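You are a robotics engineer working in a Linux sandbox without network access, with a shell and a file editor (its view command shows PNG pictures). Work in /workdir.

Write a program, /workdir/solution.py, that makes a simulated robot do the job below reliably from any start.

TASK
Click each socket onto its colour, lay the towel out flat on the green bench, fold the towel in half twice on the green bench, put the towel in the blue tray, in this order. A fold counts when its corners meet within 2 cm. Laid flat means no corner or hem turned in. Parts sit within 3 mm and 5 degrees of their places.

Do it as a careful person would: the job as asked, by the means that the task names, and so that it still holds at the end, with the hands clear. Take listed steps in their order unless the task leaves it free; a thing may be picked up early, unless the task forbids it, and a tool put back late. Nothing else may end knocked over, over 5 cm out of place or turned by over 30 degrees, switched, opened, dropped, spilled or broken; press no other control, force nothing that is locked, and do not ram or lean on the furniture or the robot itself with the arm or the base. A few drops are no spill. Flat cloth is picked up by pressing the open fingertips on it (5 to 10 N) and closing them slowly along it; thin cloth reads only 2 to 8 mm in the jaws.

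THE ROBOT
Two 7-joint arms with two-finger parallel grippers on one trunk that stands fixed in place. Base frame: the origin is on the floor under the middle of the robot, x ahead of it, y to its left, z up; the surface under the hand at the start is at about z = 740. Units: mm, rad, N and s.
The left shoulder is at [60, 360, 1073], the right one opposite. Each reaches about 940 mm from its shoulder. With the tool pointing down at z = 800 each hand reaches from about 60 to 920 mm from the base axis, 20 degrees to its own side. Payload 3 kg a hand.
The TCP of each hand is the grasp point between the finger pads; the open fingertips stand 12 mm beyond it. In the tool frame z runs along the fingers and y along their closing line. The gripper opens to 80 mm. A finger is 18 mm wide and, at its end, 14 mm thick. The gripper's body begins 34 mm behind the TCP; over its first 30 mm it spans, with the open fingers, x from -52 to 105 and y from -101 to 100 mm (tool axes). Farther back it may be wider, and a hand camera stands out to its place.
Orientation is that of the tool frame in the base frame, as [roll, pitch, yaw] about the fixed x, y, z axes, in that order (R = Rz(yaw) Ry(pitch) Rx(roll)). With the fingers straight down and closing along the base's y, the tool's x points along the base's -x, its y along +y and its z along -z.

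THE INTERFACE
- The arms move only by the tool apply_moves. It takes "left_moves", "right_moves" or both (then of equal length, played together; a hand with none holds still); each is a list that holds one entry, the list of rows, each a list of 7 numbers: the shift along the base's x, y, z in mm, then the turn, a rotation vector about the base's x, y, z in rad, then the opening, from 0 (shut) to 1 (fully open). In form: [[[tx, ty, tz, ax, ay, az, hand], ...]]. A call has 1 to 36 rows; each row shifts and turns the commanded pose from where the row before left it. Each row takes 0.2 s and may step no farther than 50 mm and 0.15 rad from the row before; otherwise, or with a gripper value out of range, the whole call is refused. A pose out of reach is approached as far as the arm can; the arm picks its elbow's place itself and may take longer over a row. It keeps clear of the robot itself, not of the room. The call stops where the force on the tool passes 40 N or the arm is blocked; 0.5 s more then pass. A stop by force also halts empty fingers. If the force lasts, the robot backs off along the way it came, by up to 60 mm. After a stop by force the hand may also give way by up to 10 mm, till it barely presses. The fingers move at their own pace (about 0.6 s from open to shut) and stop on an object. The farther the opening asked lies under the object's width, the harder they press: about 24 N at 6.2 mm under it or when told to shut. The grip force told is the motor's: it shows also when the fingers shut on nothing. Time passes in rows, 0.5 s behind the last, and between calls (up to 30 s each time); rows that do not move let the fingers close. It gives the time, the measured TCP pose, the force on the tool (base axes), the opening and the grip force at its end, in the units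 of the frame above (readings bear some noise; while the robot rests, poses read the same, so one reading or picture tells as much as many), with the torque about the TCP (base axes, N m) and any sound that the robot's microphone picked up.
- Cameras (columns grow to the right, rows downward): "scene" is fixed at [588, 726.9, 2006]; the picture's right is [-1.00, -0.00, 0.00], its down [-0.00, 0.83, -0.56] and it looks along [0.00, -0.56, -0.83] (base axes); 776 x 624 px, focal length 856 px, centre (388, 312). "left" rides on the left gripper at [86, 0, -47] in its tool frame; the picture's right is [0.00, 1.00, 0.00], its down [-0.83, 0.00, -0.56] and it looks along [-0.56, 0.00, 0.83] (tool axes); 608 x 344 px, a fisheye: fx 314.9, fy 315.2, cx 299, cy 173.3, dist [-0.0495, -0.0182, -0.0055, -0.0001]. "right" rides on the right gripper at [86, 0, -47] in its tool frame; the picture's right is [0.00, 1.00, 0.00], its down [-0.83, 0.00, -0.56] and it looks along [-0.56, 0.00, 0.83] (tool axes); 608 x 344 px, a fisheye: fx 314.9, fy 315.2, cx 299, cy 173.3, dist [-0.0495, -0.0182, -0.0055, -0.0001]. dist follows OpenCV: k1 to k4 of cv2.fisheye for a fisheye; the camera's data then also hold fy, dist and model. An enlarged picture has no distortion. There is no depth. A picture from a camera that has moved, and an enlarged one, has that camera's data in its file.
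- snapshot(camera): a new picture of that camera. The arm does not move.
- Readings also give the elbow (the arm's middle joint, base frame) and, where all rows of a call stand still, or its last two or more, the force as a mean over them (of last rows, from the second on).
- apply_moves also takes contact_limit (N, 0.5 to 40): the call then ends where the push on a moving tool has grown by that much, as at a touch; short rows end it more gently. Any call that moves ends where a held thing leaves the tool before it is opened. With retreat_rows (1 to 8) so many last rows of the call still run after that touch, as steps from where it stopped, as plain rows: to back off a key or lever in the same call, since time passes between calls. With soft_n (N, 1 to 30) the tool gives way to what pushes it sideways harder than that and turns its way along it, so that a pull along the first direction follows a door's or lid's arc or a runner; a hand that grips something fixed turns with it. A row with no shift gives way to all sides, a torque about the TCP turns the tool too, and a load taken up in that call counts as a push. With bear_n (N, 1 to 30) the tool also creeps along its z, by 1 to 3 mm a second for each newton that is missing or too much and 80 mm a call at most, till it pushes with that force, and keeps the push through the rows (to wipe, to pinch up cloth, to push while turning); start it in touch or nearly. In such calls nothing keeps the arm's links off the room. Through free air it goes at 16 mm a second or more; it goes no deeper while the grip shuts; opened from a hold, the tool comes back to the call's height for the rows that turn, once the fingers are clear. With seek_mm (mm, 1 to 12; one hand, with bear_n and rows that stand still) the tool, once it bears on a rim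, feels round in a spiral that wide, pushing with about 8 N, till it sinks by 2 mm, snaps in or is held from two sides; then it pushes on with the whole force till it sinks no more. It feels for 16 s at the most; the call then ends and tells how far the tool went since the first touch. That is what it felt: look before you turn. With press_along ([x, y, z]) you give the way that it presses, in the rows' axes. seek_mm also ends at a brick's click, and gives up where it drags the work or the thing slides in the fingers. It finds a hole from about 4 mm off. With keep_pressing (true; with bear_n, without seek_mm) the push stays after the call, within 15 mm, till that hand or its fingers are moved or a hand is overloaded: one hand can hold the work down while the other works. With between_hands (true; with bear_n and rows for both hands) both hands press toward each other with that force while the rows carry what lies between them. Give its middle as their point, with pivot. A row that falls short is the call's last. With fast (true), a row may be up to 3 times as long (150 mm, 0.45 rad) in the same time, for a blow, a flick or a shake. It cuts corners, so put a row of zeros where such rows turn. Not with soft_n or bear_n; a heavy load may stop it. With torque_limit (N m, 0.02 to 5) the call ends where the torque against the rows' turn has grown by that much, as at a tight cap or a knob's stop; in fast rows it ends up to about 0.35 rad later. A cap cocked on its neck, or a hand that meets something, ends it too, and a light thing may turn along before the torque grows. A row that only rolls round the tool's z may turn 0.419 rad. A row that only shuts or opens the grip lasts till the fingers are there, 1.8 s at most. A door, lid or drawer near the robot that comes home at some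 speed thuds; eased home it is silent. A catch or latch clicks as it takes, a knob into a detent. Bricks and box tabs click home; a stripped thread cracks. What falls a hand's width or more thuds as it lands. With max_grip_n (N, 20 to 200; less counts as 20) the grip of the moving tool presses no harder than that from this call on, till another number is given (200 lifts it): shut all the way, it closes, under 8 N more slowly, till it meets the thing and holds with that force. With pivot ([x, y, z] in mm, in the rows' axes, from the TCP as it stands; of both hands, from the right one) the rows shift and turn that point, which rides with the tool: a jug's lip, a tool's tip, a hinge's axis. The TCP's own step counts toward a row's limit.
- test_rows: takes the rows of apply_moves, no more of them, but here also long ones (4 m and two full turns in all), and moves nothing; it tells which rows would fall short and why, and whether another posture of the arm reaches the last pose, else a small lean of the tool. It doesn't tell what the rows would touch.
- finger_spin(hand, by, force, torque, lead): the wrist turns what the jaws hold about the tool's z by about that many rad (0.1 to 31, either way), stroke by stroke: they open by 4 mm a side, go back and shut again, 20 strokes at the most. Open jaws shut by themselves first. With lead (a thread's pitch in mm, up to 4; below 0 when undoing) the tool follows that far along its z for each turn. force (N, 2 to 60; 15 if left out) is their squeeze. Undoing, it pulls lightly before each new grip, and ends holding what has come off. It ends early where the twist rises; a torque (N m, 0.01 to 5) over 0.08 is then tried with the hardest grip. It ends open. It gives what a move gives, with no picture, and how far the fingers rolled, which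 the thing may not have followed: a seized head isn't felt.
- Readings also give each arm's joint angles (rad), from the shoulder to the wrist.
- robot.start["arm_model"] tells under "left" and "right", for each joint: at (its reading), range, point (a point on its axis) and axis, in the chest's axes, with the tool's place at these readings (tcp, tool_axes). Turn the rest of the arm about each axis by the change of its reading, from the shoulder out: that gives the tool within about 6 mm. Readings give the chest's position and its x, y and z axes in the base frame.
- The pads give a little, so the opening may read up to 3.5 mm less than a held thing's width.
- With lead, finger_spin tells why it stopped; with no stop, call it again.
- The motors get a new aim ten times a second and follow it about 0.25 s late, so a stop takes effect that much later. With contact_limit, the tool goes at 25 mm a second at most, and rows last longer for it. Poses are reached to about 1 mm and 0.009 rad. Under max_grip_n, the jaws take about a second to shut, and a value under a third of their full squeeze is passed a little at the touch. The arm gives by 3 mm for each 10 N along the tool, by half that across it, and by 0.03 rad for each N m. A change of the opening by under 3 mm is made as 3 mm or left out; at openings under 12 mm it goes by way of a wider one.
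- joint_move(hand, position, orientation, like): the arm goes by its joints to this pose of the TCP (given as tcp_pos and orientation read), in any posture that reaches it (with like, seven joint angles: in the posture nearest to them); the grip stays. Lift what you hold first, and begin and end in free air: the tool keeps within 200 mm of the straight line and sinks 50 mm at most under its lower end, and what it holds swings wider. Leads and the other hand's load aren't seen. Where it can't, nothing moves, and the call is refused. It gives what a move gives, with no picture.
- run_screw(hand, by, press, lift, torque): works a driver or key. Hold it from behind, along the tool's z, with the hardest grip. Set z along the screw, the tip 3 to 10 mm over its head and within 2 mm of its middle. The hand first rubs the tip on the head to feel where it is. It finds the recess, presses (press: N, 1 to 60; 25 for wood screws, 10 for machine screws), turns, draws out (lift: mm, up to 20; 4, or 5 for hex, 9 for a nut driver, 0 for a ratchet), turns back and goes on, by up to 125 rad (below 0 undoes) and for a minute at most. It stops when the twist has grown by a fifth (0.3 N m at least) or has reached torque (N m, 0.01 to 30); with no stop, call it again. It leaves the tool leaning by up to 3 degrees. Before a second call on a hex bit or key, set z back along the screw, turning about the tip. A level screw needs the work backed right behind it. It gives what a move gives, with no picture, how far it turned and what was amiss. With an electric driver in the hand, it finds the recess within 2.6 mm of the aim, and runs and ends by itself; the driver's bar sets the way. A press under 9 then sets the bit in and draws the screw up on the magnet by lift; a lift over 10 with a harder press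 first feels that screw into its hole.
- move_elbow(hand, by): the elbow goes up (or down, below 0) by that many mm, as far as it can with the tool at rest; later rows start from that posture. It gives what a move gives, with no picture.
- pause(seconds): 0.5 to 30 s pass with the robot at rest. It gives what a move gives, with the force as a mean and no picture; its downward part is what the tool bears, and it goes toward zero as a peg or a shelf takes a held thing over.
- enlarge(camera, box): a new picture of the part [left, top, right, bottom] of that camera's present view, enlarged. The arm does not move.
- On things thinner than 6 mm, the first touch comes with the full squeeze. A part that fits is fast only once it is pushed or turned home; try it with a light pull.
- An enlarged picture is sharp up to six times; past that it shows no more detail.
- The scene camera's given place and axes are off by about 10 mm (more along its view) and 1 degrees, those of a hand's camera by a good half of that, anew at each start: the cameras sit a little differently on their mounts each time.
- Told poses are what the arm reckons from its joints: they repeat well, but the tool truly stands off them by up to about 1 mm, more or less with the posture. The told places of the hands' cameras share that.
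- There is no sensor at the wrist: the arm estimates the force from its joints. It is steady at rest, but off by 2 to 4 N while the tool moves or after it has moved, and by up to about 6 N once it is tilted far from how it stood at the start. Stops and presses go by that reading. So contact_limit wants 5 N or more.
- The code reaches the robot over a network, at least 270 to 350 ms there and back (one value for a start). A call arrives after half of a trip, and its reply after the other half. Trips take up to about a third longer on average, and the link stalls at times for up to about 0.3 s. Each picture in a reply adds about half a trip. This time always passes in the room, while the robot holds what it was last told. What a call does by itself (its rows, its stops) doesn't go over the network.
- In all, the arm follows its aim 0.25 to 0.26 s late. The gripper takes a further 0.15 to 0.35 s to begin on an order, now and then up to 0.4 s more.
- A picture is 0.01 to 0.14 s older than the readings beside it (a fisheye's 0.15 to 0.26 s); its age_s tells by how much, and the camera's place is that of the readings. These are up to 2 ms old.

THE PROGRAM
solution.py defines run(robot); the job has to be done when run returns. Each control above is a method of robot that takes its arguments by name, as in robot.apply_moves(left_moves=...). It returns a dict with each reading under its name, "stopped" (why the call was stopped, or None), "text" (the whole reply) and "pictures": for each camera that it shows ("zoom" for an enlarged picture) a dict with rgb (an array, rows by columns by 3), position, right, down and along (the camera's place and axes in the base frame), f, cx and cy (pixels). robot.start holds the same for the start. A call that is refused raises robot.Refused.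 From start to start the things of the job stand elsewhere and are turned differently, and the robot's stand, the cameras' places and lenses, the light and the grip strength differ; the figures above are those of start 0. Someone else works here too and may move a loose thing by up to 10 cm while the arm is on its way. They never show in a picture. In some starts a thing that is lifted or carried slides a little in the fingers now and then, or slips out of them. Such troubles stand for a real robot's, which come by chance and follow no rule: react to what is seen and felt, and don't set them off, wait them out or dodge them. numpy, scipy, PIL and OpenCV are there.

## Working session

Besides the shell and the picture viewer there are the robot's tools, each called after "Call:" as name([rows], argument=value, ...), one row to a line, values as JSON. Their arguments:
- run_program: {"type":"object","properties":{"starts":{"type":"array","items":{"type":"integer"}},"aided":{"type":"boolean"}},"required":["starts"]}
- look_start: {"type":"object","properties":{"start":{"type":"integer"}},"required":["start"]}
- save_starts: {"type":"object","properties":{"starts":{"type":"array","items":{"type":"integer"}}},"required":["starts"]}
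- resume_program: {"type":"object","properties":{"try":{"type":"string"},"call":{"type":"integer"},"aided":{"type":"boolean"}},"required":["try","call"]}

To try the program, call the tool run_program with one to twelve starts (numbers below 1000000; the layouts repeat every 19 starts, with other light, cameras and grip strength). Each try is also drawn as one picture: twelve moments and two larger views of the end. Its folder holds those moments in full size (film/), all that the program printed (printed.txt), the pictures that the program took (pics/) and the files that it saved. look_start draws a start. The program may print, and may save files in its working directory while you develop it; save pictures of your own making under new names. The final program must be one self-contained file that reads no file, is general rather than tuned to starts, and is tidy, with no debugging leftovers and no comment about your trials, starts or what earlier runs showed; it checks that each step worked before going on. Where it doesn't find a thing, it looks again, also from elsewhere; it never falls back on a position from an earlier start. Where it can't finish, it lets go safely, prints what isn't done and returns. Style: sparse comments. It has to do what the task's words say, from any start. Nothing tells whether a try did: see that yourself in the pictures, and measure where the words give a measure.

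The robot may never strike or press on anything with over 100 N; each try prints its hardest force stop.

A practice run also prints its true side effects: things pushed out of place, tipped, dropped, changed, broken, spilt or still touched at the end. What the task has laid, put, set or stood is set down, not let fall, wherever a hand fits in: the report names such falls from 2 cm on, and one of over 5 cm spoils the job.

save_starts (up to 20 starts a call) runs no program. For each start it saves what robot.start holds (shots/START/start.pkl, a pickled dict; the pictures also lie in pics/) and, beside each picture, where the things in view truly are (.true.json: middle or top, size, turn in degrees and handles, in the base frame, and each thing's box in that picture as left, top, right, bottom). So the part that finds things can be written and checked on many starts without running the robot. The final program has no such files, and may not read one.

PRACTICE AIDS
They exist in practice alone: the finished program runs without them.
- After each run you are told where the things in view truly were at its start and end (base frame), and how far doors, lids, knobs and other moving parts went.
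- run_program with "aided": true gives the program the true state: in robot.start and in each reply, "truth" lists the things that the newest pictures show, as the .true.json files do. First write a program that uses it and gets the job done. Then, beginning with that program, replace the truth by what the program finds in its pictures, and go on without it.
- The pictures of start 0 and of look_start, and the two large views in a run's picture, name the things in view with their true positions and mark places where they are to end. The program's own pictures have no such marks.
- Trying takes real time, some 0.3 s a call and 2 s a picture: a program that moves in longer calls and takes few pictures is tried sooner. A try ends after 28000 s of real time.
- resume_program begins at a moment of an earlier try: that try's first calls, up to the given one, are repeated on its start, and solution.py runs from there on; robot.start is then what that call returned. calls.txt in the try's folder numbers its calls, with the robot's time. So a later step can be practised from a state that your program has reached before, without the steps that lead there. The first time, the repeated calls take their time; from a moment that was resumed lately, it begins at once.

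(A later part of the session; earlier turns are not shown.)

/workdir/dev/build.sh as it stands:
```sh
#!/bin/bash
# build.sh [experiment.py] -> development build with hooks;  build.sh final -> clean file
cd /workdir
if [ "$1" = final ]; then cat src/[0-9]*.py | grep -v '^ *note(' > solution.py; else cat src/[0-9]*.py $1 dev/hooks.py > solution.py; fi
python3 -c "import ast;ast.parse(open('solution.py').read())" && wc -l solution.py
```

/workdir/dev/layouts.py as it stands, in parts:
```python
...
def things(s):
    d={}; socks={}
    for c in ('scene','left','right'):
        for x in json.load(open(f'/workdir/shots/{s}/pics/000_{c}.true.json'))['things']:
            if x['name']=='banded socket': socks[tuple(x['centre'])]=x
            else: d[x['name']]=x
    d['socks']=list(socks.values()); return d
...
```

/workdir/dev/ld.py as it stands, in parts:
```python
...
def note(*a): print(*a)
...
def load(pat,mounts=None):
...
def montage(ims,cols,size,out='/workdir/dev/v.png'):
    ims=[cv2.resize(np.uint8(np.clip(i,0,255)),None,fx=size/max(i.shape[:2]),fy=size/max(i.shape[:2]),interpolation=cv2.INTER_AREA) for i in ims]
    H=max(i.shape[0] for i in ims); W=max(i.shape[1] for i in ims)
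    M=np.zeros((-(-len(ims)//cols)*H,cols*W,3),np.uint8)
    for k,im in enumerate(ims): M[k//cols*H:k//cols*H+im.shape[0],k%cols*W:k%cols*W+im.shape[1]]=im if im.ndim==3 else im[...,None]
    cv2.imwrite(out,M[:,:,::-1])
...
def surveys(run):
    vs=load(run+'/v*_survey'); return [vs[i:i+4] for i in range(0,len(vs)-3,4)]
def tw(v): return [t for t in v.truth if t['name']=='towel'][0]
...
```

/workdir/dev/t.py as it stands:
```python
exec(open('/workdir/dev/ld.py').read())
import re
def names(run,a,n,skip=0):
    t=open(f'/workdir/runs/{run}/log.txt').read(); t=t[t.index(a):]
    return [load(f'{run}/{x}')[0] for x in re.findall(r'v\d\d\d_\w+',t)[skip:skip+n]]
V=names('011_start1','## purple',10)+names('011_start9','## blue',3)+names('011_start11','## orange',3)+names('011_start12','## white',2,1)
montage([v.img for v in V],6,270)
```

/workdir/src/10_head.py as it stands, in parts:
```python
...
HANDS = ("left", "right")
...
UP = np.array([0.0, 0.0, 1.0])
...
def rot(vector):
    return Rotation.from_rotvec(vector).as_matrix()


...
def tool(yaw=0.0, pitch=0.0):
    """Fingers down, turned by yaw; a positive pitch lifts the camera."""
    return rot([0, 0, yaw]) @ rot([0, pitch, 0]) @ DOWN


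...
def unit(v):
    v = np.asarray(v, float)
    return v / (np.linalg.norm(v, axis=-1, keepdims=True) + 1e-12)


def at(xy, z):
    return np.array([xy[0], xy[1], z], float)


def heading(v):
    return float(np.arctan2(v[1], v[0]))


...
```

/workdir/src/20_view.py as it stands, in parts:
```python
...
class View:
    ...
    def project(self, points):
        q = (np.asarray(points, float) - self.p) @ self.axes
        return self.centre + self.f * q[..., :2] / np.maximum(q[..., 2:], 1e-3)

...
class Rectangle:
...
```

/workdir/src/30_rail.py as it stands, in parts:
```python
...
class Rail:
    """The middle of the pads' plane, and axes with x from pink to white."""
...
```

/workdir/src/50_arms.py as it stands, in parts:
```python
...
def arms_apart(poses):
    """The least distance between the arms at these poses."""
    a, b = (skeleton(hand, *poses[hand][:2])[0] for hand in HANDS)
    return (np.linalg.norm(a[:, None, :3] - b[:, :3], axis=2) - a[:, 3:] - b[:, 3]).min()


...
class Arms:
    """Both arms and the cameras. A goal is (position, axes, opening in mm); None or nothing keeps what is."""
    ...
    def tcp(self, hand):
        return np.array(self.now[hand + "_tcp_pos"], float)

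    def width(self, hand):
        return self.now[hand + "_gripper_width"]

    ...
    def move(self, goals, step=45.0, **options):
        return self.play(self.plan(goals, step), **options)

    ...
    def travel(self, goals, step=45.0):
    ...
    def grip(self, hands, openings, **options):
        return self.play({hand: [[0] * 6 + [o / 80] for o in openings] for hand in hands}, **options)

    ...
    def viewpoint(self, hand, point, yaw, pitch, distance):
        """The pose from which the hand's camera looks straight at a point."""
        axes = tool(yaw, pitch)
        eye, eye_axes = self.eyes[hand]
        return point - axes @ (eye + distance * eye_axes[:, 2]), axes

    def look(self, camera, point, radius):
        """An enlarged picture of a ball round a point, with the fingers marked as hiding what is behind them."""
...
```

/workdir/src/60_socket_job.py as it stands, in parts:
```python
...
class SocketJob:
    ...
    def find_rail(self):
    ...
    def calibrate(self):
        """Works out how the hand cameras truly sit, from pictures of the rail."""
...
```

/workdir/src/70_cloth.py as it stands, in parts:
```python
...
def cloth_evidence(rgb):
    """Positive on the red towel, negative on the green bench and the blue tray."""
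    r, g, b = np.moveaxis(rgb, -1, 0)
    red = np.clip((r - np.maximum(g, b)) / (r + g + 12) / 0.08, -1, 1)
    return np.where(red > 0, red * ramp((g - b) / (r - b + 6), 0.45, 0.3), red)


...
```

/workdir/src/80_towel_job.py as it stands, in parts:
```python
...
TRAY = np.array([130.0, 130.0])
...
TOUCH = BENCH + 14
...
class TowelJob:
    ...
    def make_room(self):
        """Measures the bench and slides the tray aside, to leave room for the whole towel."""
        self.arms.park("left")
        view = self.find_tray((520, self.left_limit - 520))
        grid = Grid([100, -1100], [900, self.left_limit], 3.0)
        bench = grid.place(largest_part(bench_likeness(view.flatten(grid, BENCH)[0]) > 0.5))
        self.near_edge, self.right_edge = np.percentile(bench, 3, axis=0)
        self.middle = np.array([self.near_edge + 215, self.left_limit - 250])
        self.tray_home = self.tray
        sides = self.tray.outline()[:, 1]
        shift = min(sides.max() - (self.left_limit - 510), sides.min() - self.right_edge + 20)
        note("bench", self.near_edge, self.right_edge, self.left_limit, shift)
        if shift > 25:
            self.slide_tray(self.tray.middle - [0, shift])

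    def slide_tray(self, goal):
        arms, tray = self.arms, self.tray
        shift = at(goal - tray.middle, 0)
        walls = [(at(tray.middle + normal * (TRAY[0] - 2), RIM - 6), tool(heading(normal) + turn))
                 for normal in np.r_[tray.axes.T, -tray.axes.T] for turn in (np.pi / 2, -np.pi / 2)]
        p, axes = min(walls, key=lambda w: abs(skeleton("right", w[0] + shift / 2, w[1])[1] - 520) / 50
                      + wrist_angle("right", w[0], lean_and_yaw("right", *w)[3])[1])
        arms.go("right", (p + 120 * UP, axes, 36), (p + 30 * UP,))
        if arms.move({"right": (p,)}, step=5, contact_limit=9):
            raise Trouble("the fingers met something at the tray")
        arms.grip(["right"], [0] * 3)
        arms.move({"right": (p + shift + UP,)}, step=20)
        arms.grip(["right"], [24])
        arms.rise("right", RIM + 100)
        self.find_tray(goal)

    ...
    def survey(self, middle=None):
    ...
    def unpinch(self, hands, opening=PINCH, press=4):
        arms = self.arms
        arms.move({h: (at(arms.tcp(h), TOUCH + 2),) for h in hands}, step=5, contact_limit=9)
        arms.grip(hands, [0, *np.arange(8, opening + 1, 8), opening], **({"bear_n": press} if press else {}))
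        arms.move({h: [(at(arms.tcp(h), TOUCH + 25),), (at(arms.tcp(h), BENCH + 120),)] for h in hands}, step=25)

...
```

View /workdir/dev/v.png

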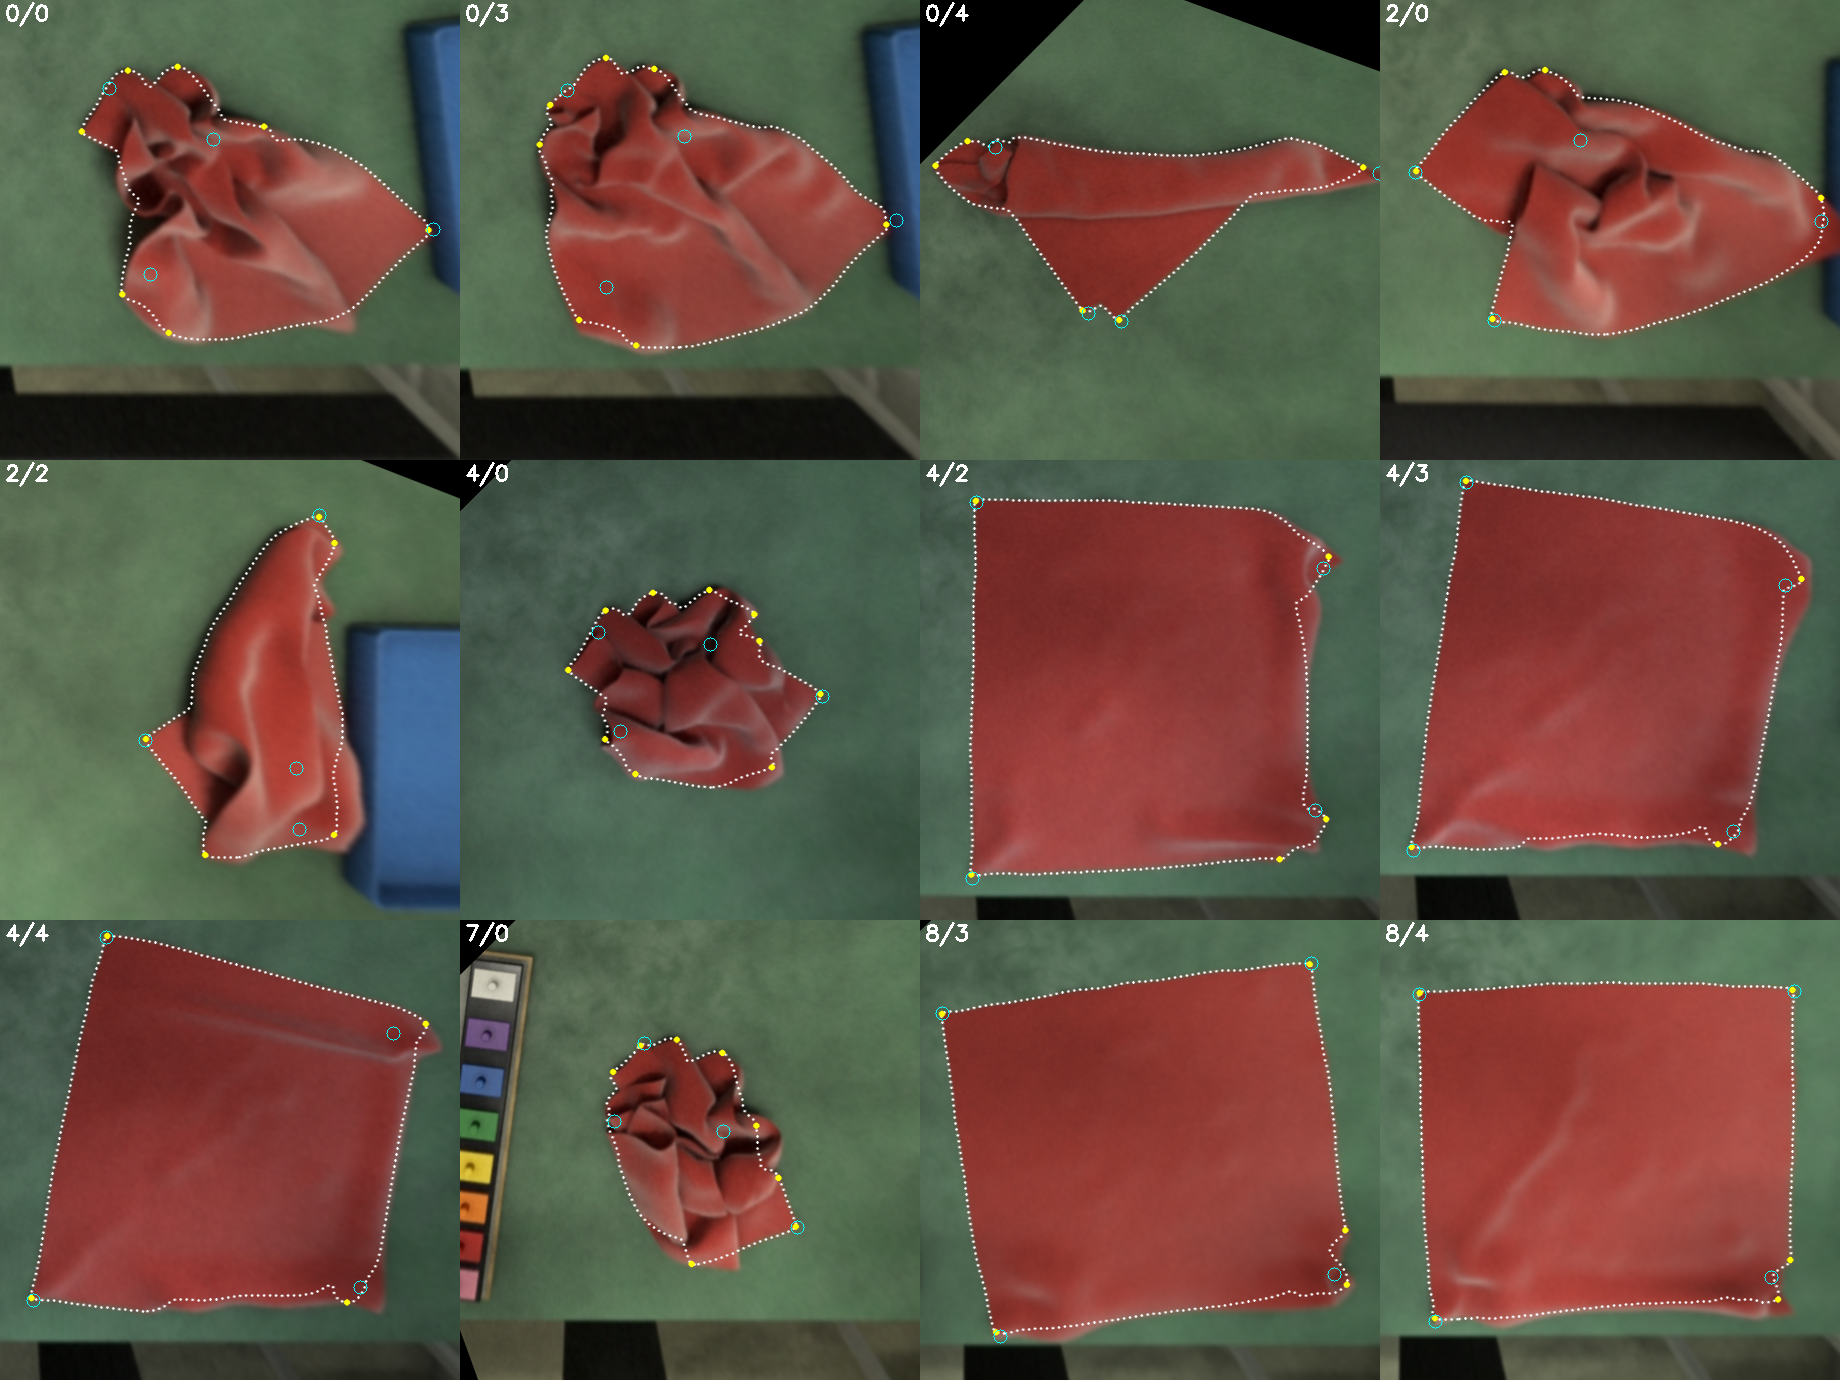

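```bash
cd /workdir; python3 - <<'EOF'
exec(open('/workdir/dev/ld.py').read())
ims=[v.img for s in (4,8) for v in load(f'012_start{s}/v*peek')]
for s,k,c in ((8,3,3),(4,2,3)):
    S=surveys(f'012_start{s}')[k]; C=np.array(tw(S[-1])['own_corners'][c])
    for v in S:
        u=v.project(C+[20,30,0]).astype(int); ims.append(cv2.getRectSubPix(v.img,(170,170),tuple(map(float,u)))[::-1,::-1])
montage(ims,4,400)
EOF
grep -A28 "^##" runs/012_start8/log.txt | tail -29 | cut -c1-170 | head -20
```

```text
  #93 v034_survey left
  #94 v035_survey right
STATE 3 open 0.88 top 763.00 area 1.03 box [334.7,376.3] (3 None 0 1 2) [[689.0,-265.0,741.0],[639.0,104.0,741.0],[316.0,46.0,741.0],[378.0,-288.0,741.0]]
  pair 5.23 1 0 [638.5,103.5] [687.8,-264.8] False
  pair 5.18 2 3 [320.1,49.3] [367.9,-301.4] True
## 2 3 -1
  #95 t=199 13  (l [342.6,33.1,766.5] (-2 0 -1) 40.00 0) (r [380.4,-275.9,767.3] (-2 1 -2) 40.00 0)  
  #96 t=200 3 {'contact_limit': 9} (l [343.9,33.6,755.5] (-2 0 3) 40.00 0) (r [379.9,-275.4,755.5] (1 1 4) 40.00 0)  
  #97 t=205 9 {'bear_n': 6} (l [342.8,33.0,755.2] (-1 -1 6) 3.00 30) (r [380.3,-275.7,755.1] (1 4 5) 2.90 44)  
pinched (3.00 2.90)
  #98 t=208 10  (l [516.5,30.6,1102.8] (-3 2 0) 3.00 29) (r [516.0,-267.4,1102.5] (-1 1 -2) 2.90 44)  
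  #99 t=210 18 {'contact_limit': 5} (l [515.8,37.2,1103.2] (-2 -1 -1) 3.00 29) (r [515.6,-276.6,1102.8] (2 2 -1) 2.90 44) stopped in row 4 (right hand): the force on the 
taut 303.80 (3.00 2.90)
  #100 v036_peek scene
hang [[518.0,-280.0,788.0],[552.0,74.0,833.0],[496.0,58.0,1089.0],[514.0,-297.0,1077.0]] 0.13 1108.00
  #101 t=213 5  (l [731.0,33.4,1104.4] (-2 0 0) 3.00 29) (r [731.1,-270.6,1104.0] (-1 -1 -2) 2.90 44)  
  #102 t=215 pause {'seconds': 1.0} (l [730.6,33.7,1104.6] (-2 -1 0) 3.00 29) (r [730.9,-270.6,1104.1] (-2 0 -3) 2.90 44)  
  #103 t=220 18  (l [356.6,33.2,762.6] (1 0 0) 3.00 29) (r [355.9,-271.2,763.5] (-1 0 -1) 2.90 44)  
  #104 t=221 2 {'contact_limit': 9} (l [357.1,32.9,756.1] (0 1 2) 3.00 29) (r [356.4,-271.2,756.5] (-1 0 4) 2.90 44)  
  #105 t=224 7 {'bear_n': 4} (l [356.7,32.9,755.0] (-2 -2 4) 39.60 0) (r [355.8,-271.1,755.8] (-1 1 4) 39.50 0)  
```

View /workdir/dev/v.png

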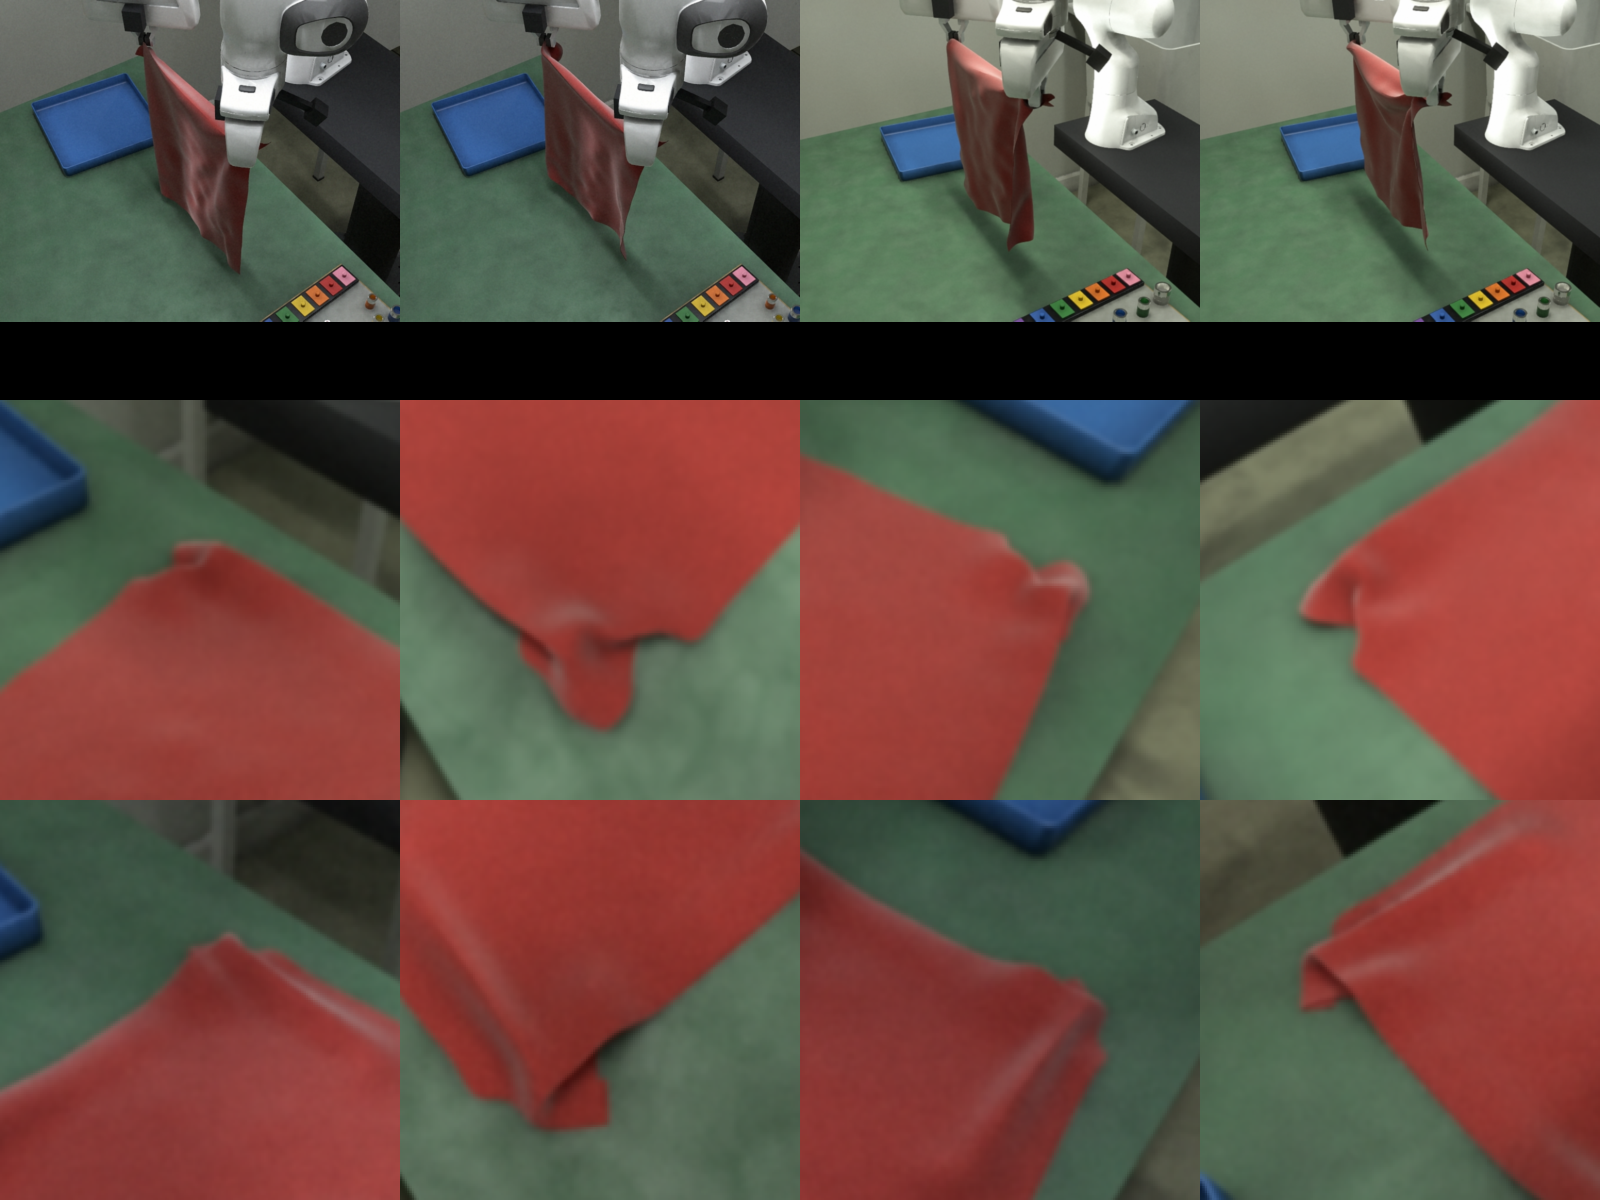

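```bash
cd /workdir; cat > dev/state.py <<'EOF'
# state.py run -> prints a restore() for resumed experiments
import sys,re,glob,pickle,numpy as np
sys.path.insert(0,'/workdir/dev'); from layouts import things
run=sys.argv[1]; s=int(run.split('start')[1]); d=things(s%19)
m={}
for f in sorted(glob.glob(f'/workdir/runs/{run}/v*_survey.pkl')):
    x=pickle.load(open(f,'rb')); m[x['camera']]=x['mount'].tolist()
log=open(f'/workdir/runs/{run}/log.txt').read()
b=[float(x) for x in re.search(r'^bench (\S+) (\S+) (\S+)',log,re.M).groups()]
tr=re.findall(r'^tray (\S+) (\S+)',log,re.M)
r=d['socket rail']; bd=d['socket board']
print(f'''
def restore(robot):
    robot.start=dict(robot.start); robot.start['pictures']={{c:robot._r.snapshot(camera=c)['pictures'][c] for c in ('scene',)+HANDS}}
    arms=Arms(robot); arms.mounts.update({{k:np.array(v) for k,v in {m}.items()}})
    job=TowelJob(arms,Rail(np.array({r['centre'][:2]}+[766.]),rot([0,0,np.radians({r['yaw']}+90)])),Rectangle({bd['centre'][:2]},np.radians({bd['yaw']}+90),(170,90)))
    job.near_edge,job.right_edge,job.left_limit={b}; job.set_middle()
    job.tray=Rectangle({tr[-1][0]},np.radians({tr[-1][1]}),TRAY); job.tray_home=Rectangle({tr[0][0]},np.radians({tr[0][1]}),TRAY)
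    return arms,job
''')
EOF
cat > dev/xc.py <<'EOF'
def corners_truth(arms):
    t=[t for t in arms.robot.truth if t['name']=='towel'][0]
    return np.array(t['own_corners']), t['lies_open'], t['top_z']
def peek(self, name):
    self.arms.look('scene', at(self.middle, 900), 330); note(name, *corners_truth(self.arms))
TowelJob.peek=peek
def prepare(robot):
    arms=Arms(robot); sj=SocketJob(arms); sj.find_rail(); sj.calibrate()
    job=TowelJob(arms,sj.rail,sj.board); job.make_room()
    return arms,job
def state(job,name):
    towel=job.survey(); C,op,top=corners_truth(job.arms); note('STATE',name,'open',op,'top',top,'area',towel.area/375**2,C); towel.C=C
    return towel
EOF
python3 - <<'EOF'
s=open('/workdir/src/80_towel_job.py').read()
s=s.replace("        self.middle = np.array([self.near_edge + 215, self.left_limit - 250])\n","        self.set_middle()\n")
s=s.replace("    def slide_tray(self, goal):","    def set_middle(self):\n        self.middle = np.array([self.near_edge + 225, self.left_limit - 255])\n\n    def slide_tray(self, goal):")
open('/workdir/src/80_towel_job.py','w').write(s)
s=open('/workdir/src/70_cloth.py').read()
s=s.replace("(r - b + 6)","(np.abs(r - b) + 6)")
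open('/workdir/src/70_cloth.py','w').write(s)
EOF
python3 dev/state.py 012_start8 > dev/xr.py
cat > dev/x5.py <<'EOF'
def closeup(arms,hand,P,name,r=70):
    arms.look(hand,P,r); note('CLOSE',name)
def run(robot):
    arms,job=restore(robot)
    T=state(job,'0'); far=sorted(T.C[np.argsort(T.C[:,0])[2:]],key=lambda c:-c[1])
    # press and slide
    P={'left':at(far[0][:2]+[-45,-55],TOUCH),'right':at(far[1][:2]+[-45,55],TOUCH)}
    arms.travel({h:[(P[h]+100*UP,tool(),60),(P[h]+2*UP,)] for h in HANDS})
    arms.grip(HANDS,[60]*2,bear_n=5)
    arms.move({h:(arms.tcp(h)+[70,0,0],) for h in HANDS},step=10,bear_n=5)
    arms.move({h:(arms.tcp(h)+60*UP,) for h in HANDS})
    T=state(job,'slid')
    # pinch variants at the far right corner, watched by the left camera
    for inset,opening,force,turn in ((28,40,6,0),(40,56,6,0),(40,40,6,0),(45,56,6,0.785),(30,56,9,1.57)):
        C=T.C[np.argsort(T.C[:,0])[2:]]; c=C[C[:,1].argmin()]
        inward=unit(T.C[:,:2].mean(0)-c[:2]); p=at(c[:2]+inset*inward,TOUCH)
        lp,la=arms.viewpoint('left',at(p,750),-1.0,0.45,300)
        yaw=heading(inward)-turn
        arms.move({'left':[(at(arms.tcp('left'),1000),),(lp,la,80)],'right':[(p+120*UP,tool(yaw),opening),(p+2*UP,)]})
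        arms.grip(['right'],[opening]*2,bear_n=force); closeup(arms,'right',at(p,745),'pressed')
        arms.grip(['right'],[*np.arange(opening,0,-8),0,0,0],bear_n=force)
        arms.grip(['right'],[0]*4); closeup(arms,'right',at(p,745),'shut'); closeup(arms,'left',at(p,750),'shut')
        note('PINCH',inset,opening,force,turn,arms.width('right'),arms.now['right_grip_force'],arms.tcp('right')[2])
        arms.move({'right':(p+60*UP,)}); closeup(arms,'left',at(p,780),'lifted',90); note('W',arms.width('right'))
        job.unpinch(['right'],opening,4); closeup(arms,'left',at(p,745),'after')
        C0=T.C; T.C=corners_truth(arms)[0]; note('MOVED',T.C-C0)
EOF
cat dev/xc.py dev/xr.py dev/x5.py > dev/t.py; dev/build.sh dev/t.py; tail -3 runs/012_start8/calls.txt | cut -c1-150
```

```text
1464 solution.py
110 234.1 s apply_moves
111 234.4 s enlarge
112 234.9 s enlarge
```

Call:
resume_program(try="012_start8", call=110, aided=true)

```text
start 8: the program ran to its end; ended at 367 s after 84 calls; force stops 0; side effects: towel tray was pushed out of place; picture: runs/013_start8/film.png
truly, at the start (base frame, mm): socket rail middle [530.0, 171.0, 763.0], turned -86.0 degrees; banded socket middle [654.0, 311.0, 768.0], turned -67.0 degrees; banded socket middle [584.0, 243.0, 768.0], turned -169.0 degrees; banded socket middle [455.0, 341.0, 749.0], turned 173.0 degrees; banded socket middle [523.0, 311.0, 768.0], turned 80.0 degrees; banded socket middle [414.0, 241.0, 768.0], turned -178.0 degrees; banded socket middle [468.0, 245.0, 768.0], turned -106.0 degrees; banded socket middle [537.0, 247.0, 768.0], turned -105.0 degrees; banded socket middle [363.0, 229.0, 768.0], turned 33.0 degrees; towel middle [508.0, -52.0, 761.0], its own corners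 [[525.0, -86.0, 741.0], [611.0, -30.0, 751.0], [531.0, 43.0, 741.0], [410.0, -160.0, 741.0]], 25% lying open; green bench top [720.0, -110.0, 740.0], turned -90.0 degrees; towel tray top [496.0, -450.0, 744.0], turned -96.0 degrees; socket board middle [526.0, 229.0, 746.0], turned -86.0 degrees; blue tray middle [496.0, -450.0, 755.0], turned -96.0 degrees
truly, at the end (base frame, mm): socket rail middle [530.0, 171.0, 763.0], turned -86.0 degrees; banded socket middle [654.0, 311.0, 768.0], turned -67.0 degrees; banded socket middle [584.0, 243.0, 768.0], turned -169.0 degrees; banded socket middle [455.0, 341.0, 749.0], turned 173.0 degrees; banded socket middle [523.0, 311.0, 768.0], turned 80.0 degrees; banded socket middle [414.0, 241.0, 768.0], turned -178.0 degrees; banded socket middle [468.0, 245.0, 768.0], turned -106.0 degrees; banded socket middle [537.0, 247.0, 768.0], turned -105.0 degrees; banded socket middle [363.0, 229.0, 768.0], turned 33.0 degrees; towel middle [552.0, -133.0, 742.0], its own corners [[740.0, -320.0, 741.0], [727.0, 54.0, 741.0], [391.0, 41.0, 741.0], [409.0, -295.0, 741.0]], 89% lying open; green bench top [720.0, -110.0, 740.0], turned -90.0 degrees; towel tray top [497.0, -525.0, 744.0], turned -96.0 degrees; blue tray middle [497.0, -525.0, 755.0], turned -96.0 degrees; orange t-shirt middle [1017.0, -483.0, 786.0], its own corners (two of the hem, then the upper outer ends) [[918.0, -440.0, 742.0], [950.0, -459.0, 741.0], [920.0, -523.0, 770.0], [920.0, -509.0, 744.0]], the middle of its top edge [1075.0, -505.0, 819.0], 12% lying open
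```

```bash
cd /workdir; grep -E "^(STATE|PINCH|W |MOVED)" runs/013_start8/log.txt | cut -c1-200; grep -m3 -A1 bear runs/013_start8/log.txt | cut -c1-170;  python3 - <<'EOF'
exec(open('/workdir/dev/ld.py').read())
ims=[v.img[::-1,::-1] for v in load('013_start8/v*closeup')]
montage(ims,5,330)
EOF
```

```text
STATE 0 open 0.84 top 769.00 area 0.85 [[654.0,-313.0,741.0],[651.0,62.0,741.0],[324.0,46.0,741.0],[368.0,-290.0,742.0]]
STATE slid open 0.89 top 764.00 area 0.89 [[725.0,-311.0,741.0],[722.0,61.0,741.0],[383.0,47.0,741.0],[395.0,-290.0,741.0]]
PINCH 28 40 6 0 0.00 32.70 781.00
W 0.00
MOVED [[-1.0,2.0,0.0],[0.0,0.0,0.0],[0.0,0.0,0.0],[0.0,0.0,0.0]]
PINCH 40 56 6 0 0.00 33.20 859.80
W 0.00
MOVED [[12.0,9.0,0.0],[-1.0,2.0,0.0],[2.0,-2.0,0.0],[14.0,-4.0,0.0]]
PINCH 40 40 6 0 0.00 30.50 850.40
W 0.00
MOVED [[-4.0,-3.0,0.0],[0.0,0.0,0.0],[0.0,0.0,0.0],[0.0,0.0,0.0]]
PINCH 45 56 6 0.79 0.00 34.20 831.60
W 0.00
MOVED [[-4.0,-6.0,0.0],[1.0,-2.0,0.0],[0.0,0.0,0.0],[0.0,0.0,0.0]]
PINCH 30 56 9 1.57 0.00 33.70 827.50
W 0.00
MOVED [[12.0,-11.0,0.0],[5.0,-7.0,0.0],[6.0,-4.0,0.0],[0.0,-1.0,0.0]]
  #8 t=252 2 {'bear_n': 5} (l [605.6,6.6,754.5] (-2 4 5) 59.50 0) (r [609.4,-258.1,753.9] (-2 0 3) 59.50 0)  
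  #9 t=254 7 {'bear_n': 5} (l [675.8,6.9,754.3] (-2 0 7) 59.50 0) (r [679.3,-257.6,753.9] (-4 1 6) 59.50 0)  
  #10 t=255 2  (l [675.1,7.1,811.3] (-3 0 1) 59.50 0) (r [678.9,-257.8,811.1] (1 0 0) 59.50 0)  
--
  #18 t=272 2 {'bear_n': 6} (r [706.4,-290.9,793.2] (-1 2 -1) 39.60 0)  
  #19 v009_closeup right
```

View /workdir/dev/v.png

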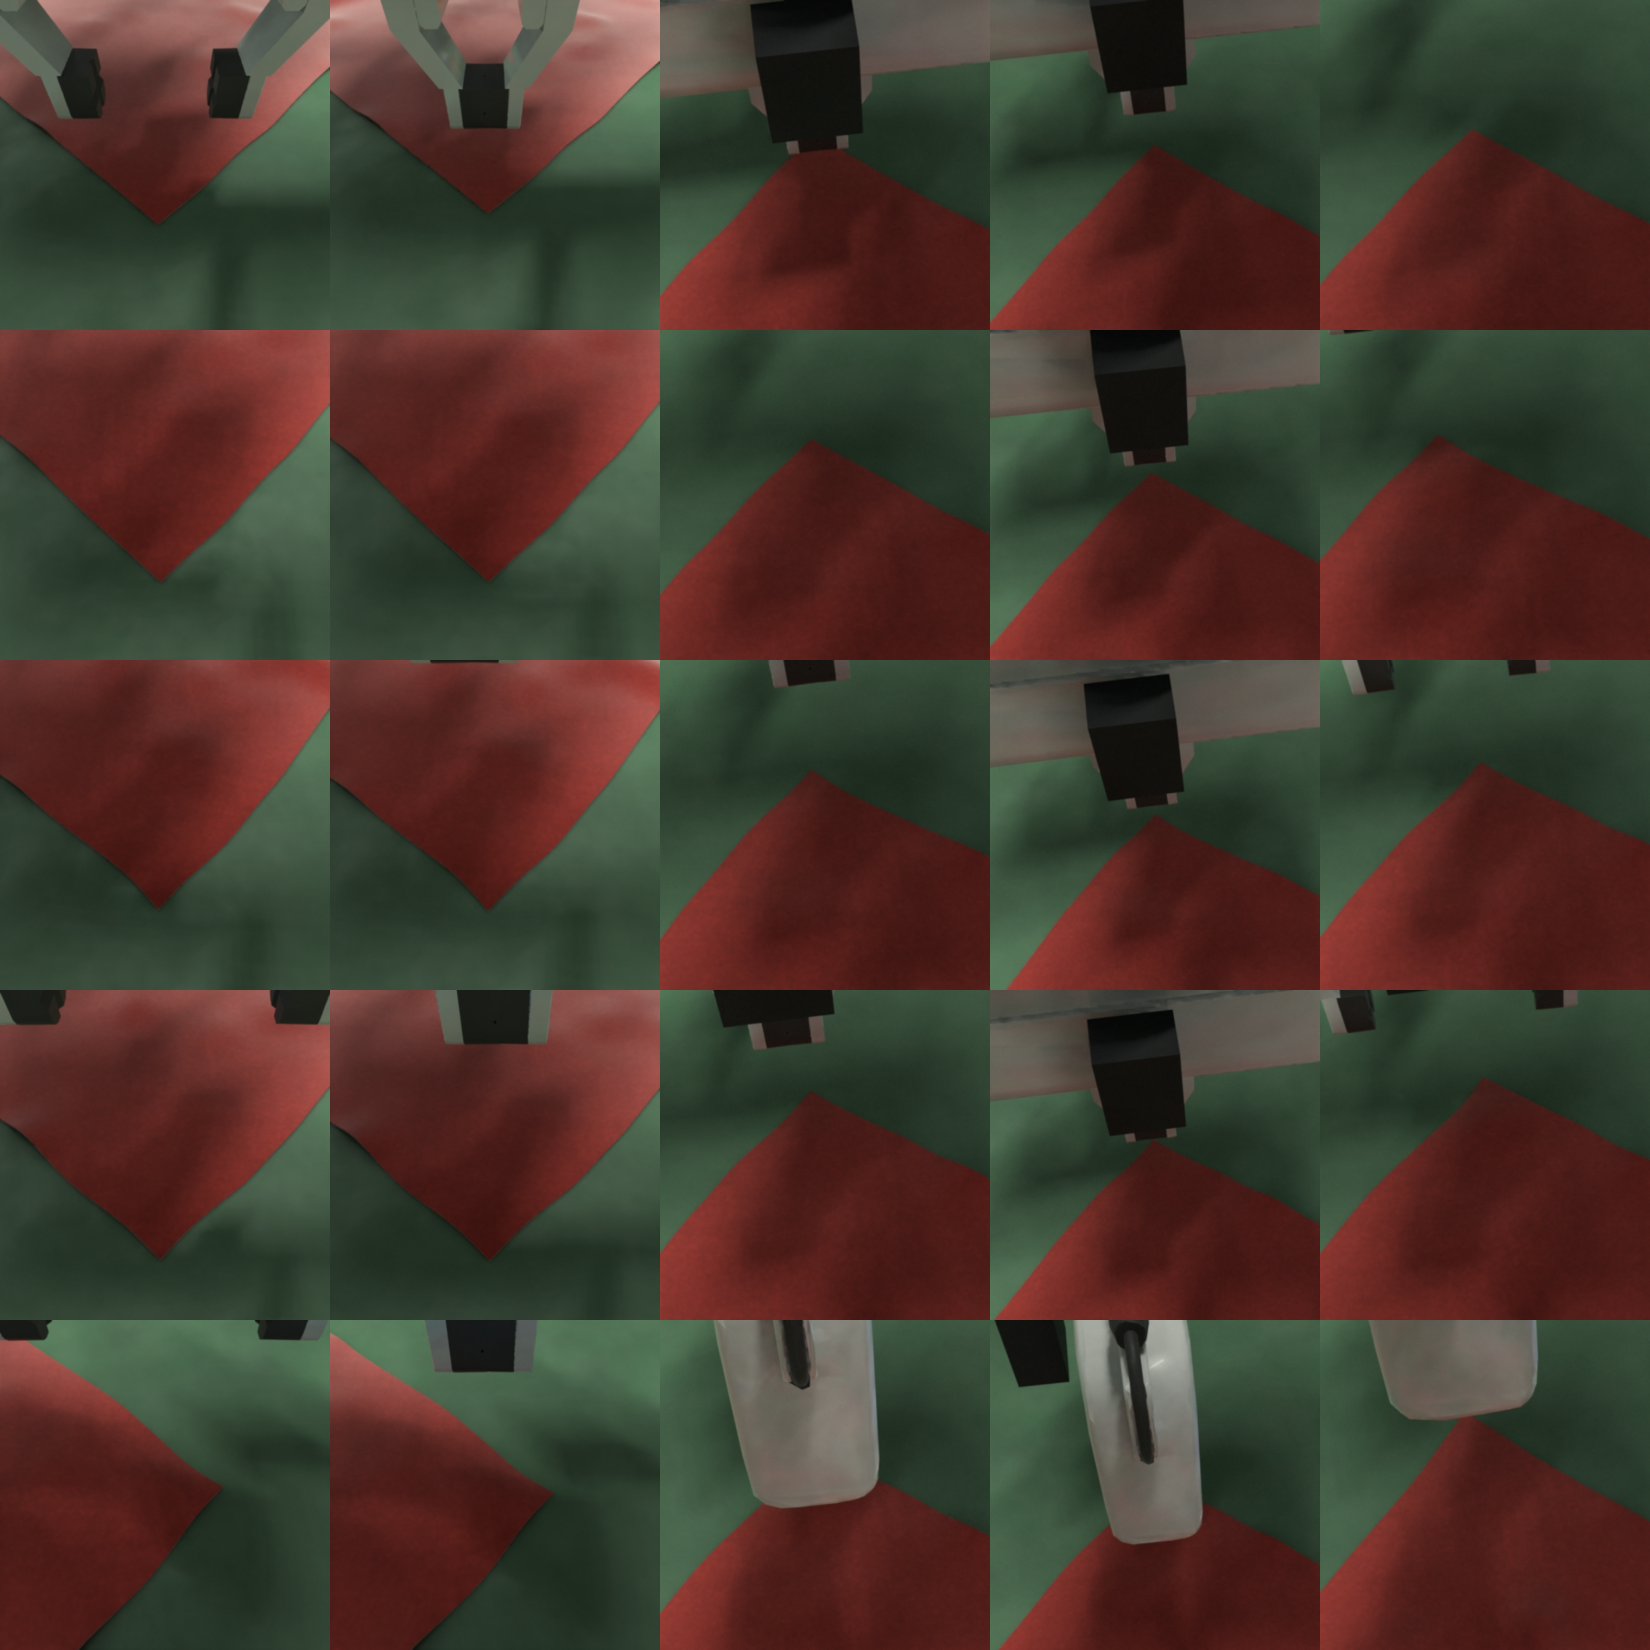

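```bash
cd /workdir; grep -E "^  #(17|18|2[0-9]|30|31) t" runs/013_start8/log.txt | cut -c1-260; sed -n '/^128 /,/^129 /p' runs/013_start8/calls.txt | cut -c1-300
```

```text
  #17 t=271 17  (l [579.0,-158.7,981.9] (-4 3 -1) 79.60 0) (r [706.5,-290.8,798.6] (0 -1 -1) 39.60 0)  
  #18 t=272 2 {'bear_n': 6} (r [706.4,-290.9,793.2] (-1 2 -1) 39.60 0)  
  #20 t=275 8 {'bear_n': 6} (r [706.2,-290.6,781.0] (0 0 0) 0.00 33)  
  #21 t=277 4  (r [706.1,-290.7,781.0] (0 0 0) 0.00 33)  
  #24 t=279 1  (r [706.4,-289.6,813.9] (0 1 0) 0.00 33)  
  #26 t=282 12 {'contact_limit': 9} (r [706.0,-289.6,756.8] (-1 0 1) 0.00 33)  
  #27 t=285 7 {'bear_n': 4} (r [706.7,-290.3,754.5] (-3 -2 4) 39.80 0)  
  #28 t=287 5  (r [705.5,-290.2,857.9] (2 0 -1) 40.00 0)  
  #30 t=290 6  (l [579.1,-158.6,988.9] (-1 -1 -1) 79.60 0) (r [697.9,-279.5,873.8] (1 -1 -2) 56.00 0)  
  #31 t=291 2 {'bear_n': 6} (r [697.9,-279.5,867.9] (-1 0 0) 56.00 0)  
128 266.0 s enlarge
129 266.4 s enlarge
```

```bash
cd /workdir; cat > dev/x5.py <<'EOF'
def closeup(arms,hand,P,name,r=70):
    arms.look(hand,P,r); note('CLOSE',name)
def run(robot):
    arms,job=restore(robot)
    T=state(job,'0')
    for inset,opening,force,turn in ((28,40,6,0),(40,56,6,0),(40,40,6,0),(28,40,10,0),(45,48,6,0.785),(30,56,6,1.57),(20,40,6,1.57),(35,32,6,0)):
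        C=T.C[np.argsort(T.C[:,0])[2:]]; c=C[C[:,1].argmin()]
        inward=unit(T.C[:,:2].mean(0)-c[:2]); p=at(c[:2]+inset*inward,TOUCH)
        lp,la=arms.viewpoint('left',at(p,750),-1.0,0.6,450)
        yaw=heading(inward)-turn
        arms.travel({'left':[(at(arms.tcp('left'),1000),),(lp,la,80)],'right':[(p+120*UP,tool(yaw),opening),(p+2*UP,)]})
        arms.grip(['right'],[opening]*2,bear_n=force); closeup(arms,'right',at(p,745),'pressed',55)
        arms.grip(['right'],[*np.arange(opening,0,-8),0,0,0],bear_n=force)
        arms.grip(['right'],[0]*4); closeup(arms,'right',at(p,745),'shut',55)
        note('PINCH',inset,opening,force,turn,arms.width('right'),arms.now['right_grip_force'],arms.tcp('right')[2])
        arms.move({'right':(p+60*UP,)}); closeup(arms,'left',at(p,780),'lifted',80); note('W',arms.width('right'))
        job.unpinch(['right'],opening,4); closeup(arms,'left',at(p,745),'after')
        C0=T.C; T.C=corners_truth(arms)[0]; note('MOVED',T.C-C0,corners_truth(arms)[1:])
EOF
cat dev/xc.py dev/xr.py dev/x5.py > dev/t.py; dev/build.sh dev/t.py; python3 - <<'EOF'
exec(open('/workdir/dev/ld.py').read())
print(arms_apart({'left':(np.array([579,-158.7,982]),tool(-1,.45)),'right':(np.array([706.5,-291,798.6]),tool(2.36))}))
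print(arms_apart({'left':(np.array([579,-158.7,989]),tool(-1,.45)),'right':(np.array([698,-279.5,873.8]),tool(2.36))}))
EOF
```

```text
1456 solution.py
-10.25288780521727
-39.24969023079842
```

Call:
resume_program(try="012_start8", call=110, aided=true)

```text
start 8: the program ran to its end; ended at 250 s after 10 calls; force stops 0; side effects: towel tray was pushed out of place; picture: runs/014_start8/film.png
truly, at the start (base frame, mm): socket rail middle [530.0, 171.0, 763.0], turned -86.0 degrees; banded socket middle [654.0, 311.0, 768.0], turned -67.0 degrees; banded socket middle [584.0, 243.0, 768.0], turned -169.0 degrees; banded socket middle [455.0, 341.0, 749.0], turned 173.0 degrees; banded socket middle [523.0, 311.0, 768.0], turned 80.0 degrees; banded socket middle [414.0, 241.0, 768.0], turned -178.0 degrees; banded socket middle [468.0, 245.0, 768.0], turned -106.0 degrees; banded socket middle [537.0, 247.0, 768.0], turned -105.0 degrees; banded socket middle [363.0, 229.0, 768.0], turned 33.0 degrees; towel middle [508.0, -52.0, 761.0], its own corners [[525.0, -86.0, 741.0], [611.0, -30.0, 751.0], [531.0, 43.0, 741.0], [410.0, -160.0, 741.0]], 25% lying open; green bench top [720.0, -110.0, 740.0], turned -90.0 degrees; towel tray top [496.0, -450.0, 744.0], turned -96.0 degrees; socket board middle [526.0, 229.0, 746.0], turned -86.0 degrees; blue tray middle [496.0, -450.0, 755.0], turned -96.0 degrees
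truly, at the end (base frame, mm): socket rail middle [530.0, 171.0, 763.0], turned -86.0 degrees; banded socket middle [654.0, 311.0, 768.0], turned -67.0 degrees; banded socket middle [584.0, 243.0, 768.0], turned -169.0 degrees; banded socket middle [455.0, 341.0, 749.0], turned 173.0 degrees; banded socket middle [523.0, 311.0, 768.0], turned 80.0 degrees; banded socket middle [414.0, 241.0, 768.0], turned -178.0 degrees; banded socket middle [468.0, 245.0, 768.0], turned -106.0 degrees; banded socket middle [537.0, 247.0, 768.0], turned -105.0 degrees; banded socket middle [363.0, 229.0, 768.0], turned 33.0 degrees; towel middle [478.0, -126.0, 743.0], its own corners [[654.0, -313.0, 741.0], [651.0, 62.0, 741.0], [324.0, 46.0, 741.0], [368.0, -290.0, 742.0]], 84% lying open; green bench top [720.0, -110.0, 740.0], turned -90.0 degrees; towel tray top [497.0, -525.0, 744.0], turned -96.0 degrees; blue tray middle [497.0, -525.0, 755.0], turned -96.0 degrees; socket board middle [526.0, 229.0, 746.0], turned -86.0 degrees; orange t-shirt middle [1017.0, -483.0, 786.0], its own corners (two of the hem, then the upper outer ends) [[918.0, -440.0, 742.0], [950.0, -459.0, 741.0], [920.0, -523.0, 770.0], [920.0, -509.0, 744.0]], the middle of its top edge [1075.0, -505.0, 819.0], 12% lying open
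({'left':[(at(arms.tcp('left'),1000),),(lp,la,80)],'right':[(p+120*UP,tool(yaw),opening),(p+2*UP,)]})
    ~~~~~~~~~~~^^^^^^^^^^^^^^^^^^^^^^^^^^^^^^^^^^^^^^^^^^^^^^^^^^^^^^^^^^^^^^^^^^^^^^^^^^^^^^^^^^^^^^^^^^^^^^^^^^^^^
  File "solution.py", line 669, in travel
    raise Trouble(f"a hand did not get through: {stopped or 'out of reach'}")
<run_path>.Trouble: a hand did not get through: out of reach
```

```bash
cd /workdir; grep -E "^(STATE|PINCH|W |MOVED|Trouble)" runs/014_start8/log.txt | cut -c1-200;  python3 - <<'EOF'
exec(open('/workdir/dev/ld.py').read())
ims=[v.img[::-1,::-1] for v in load('014_start8/v*closeup')]
montage(ims,8,250)
EOF
```

```text
STATE 0 open 0.84 top 769.00 area 0.84 [[654.0,-313.0,741.0],[651.0,62.0,741.0],[324.0,46.0,741.0],[368.0,-290.0,742.0]]Traceback (most recent call last):
  File "<stdin>", line 3, in <module>
  File "<string>", line 19, in montage
ValueError: max() iterable argument is empty
```

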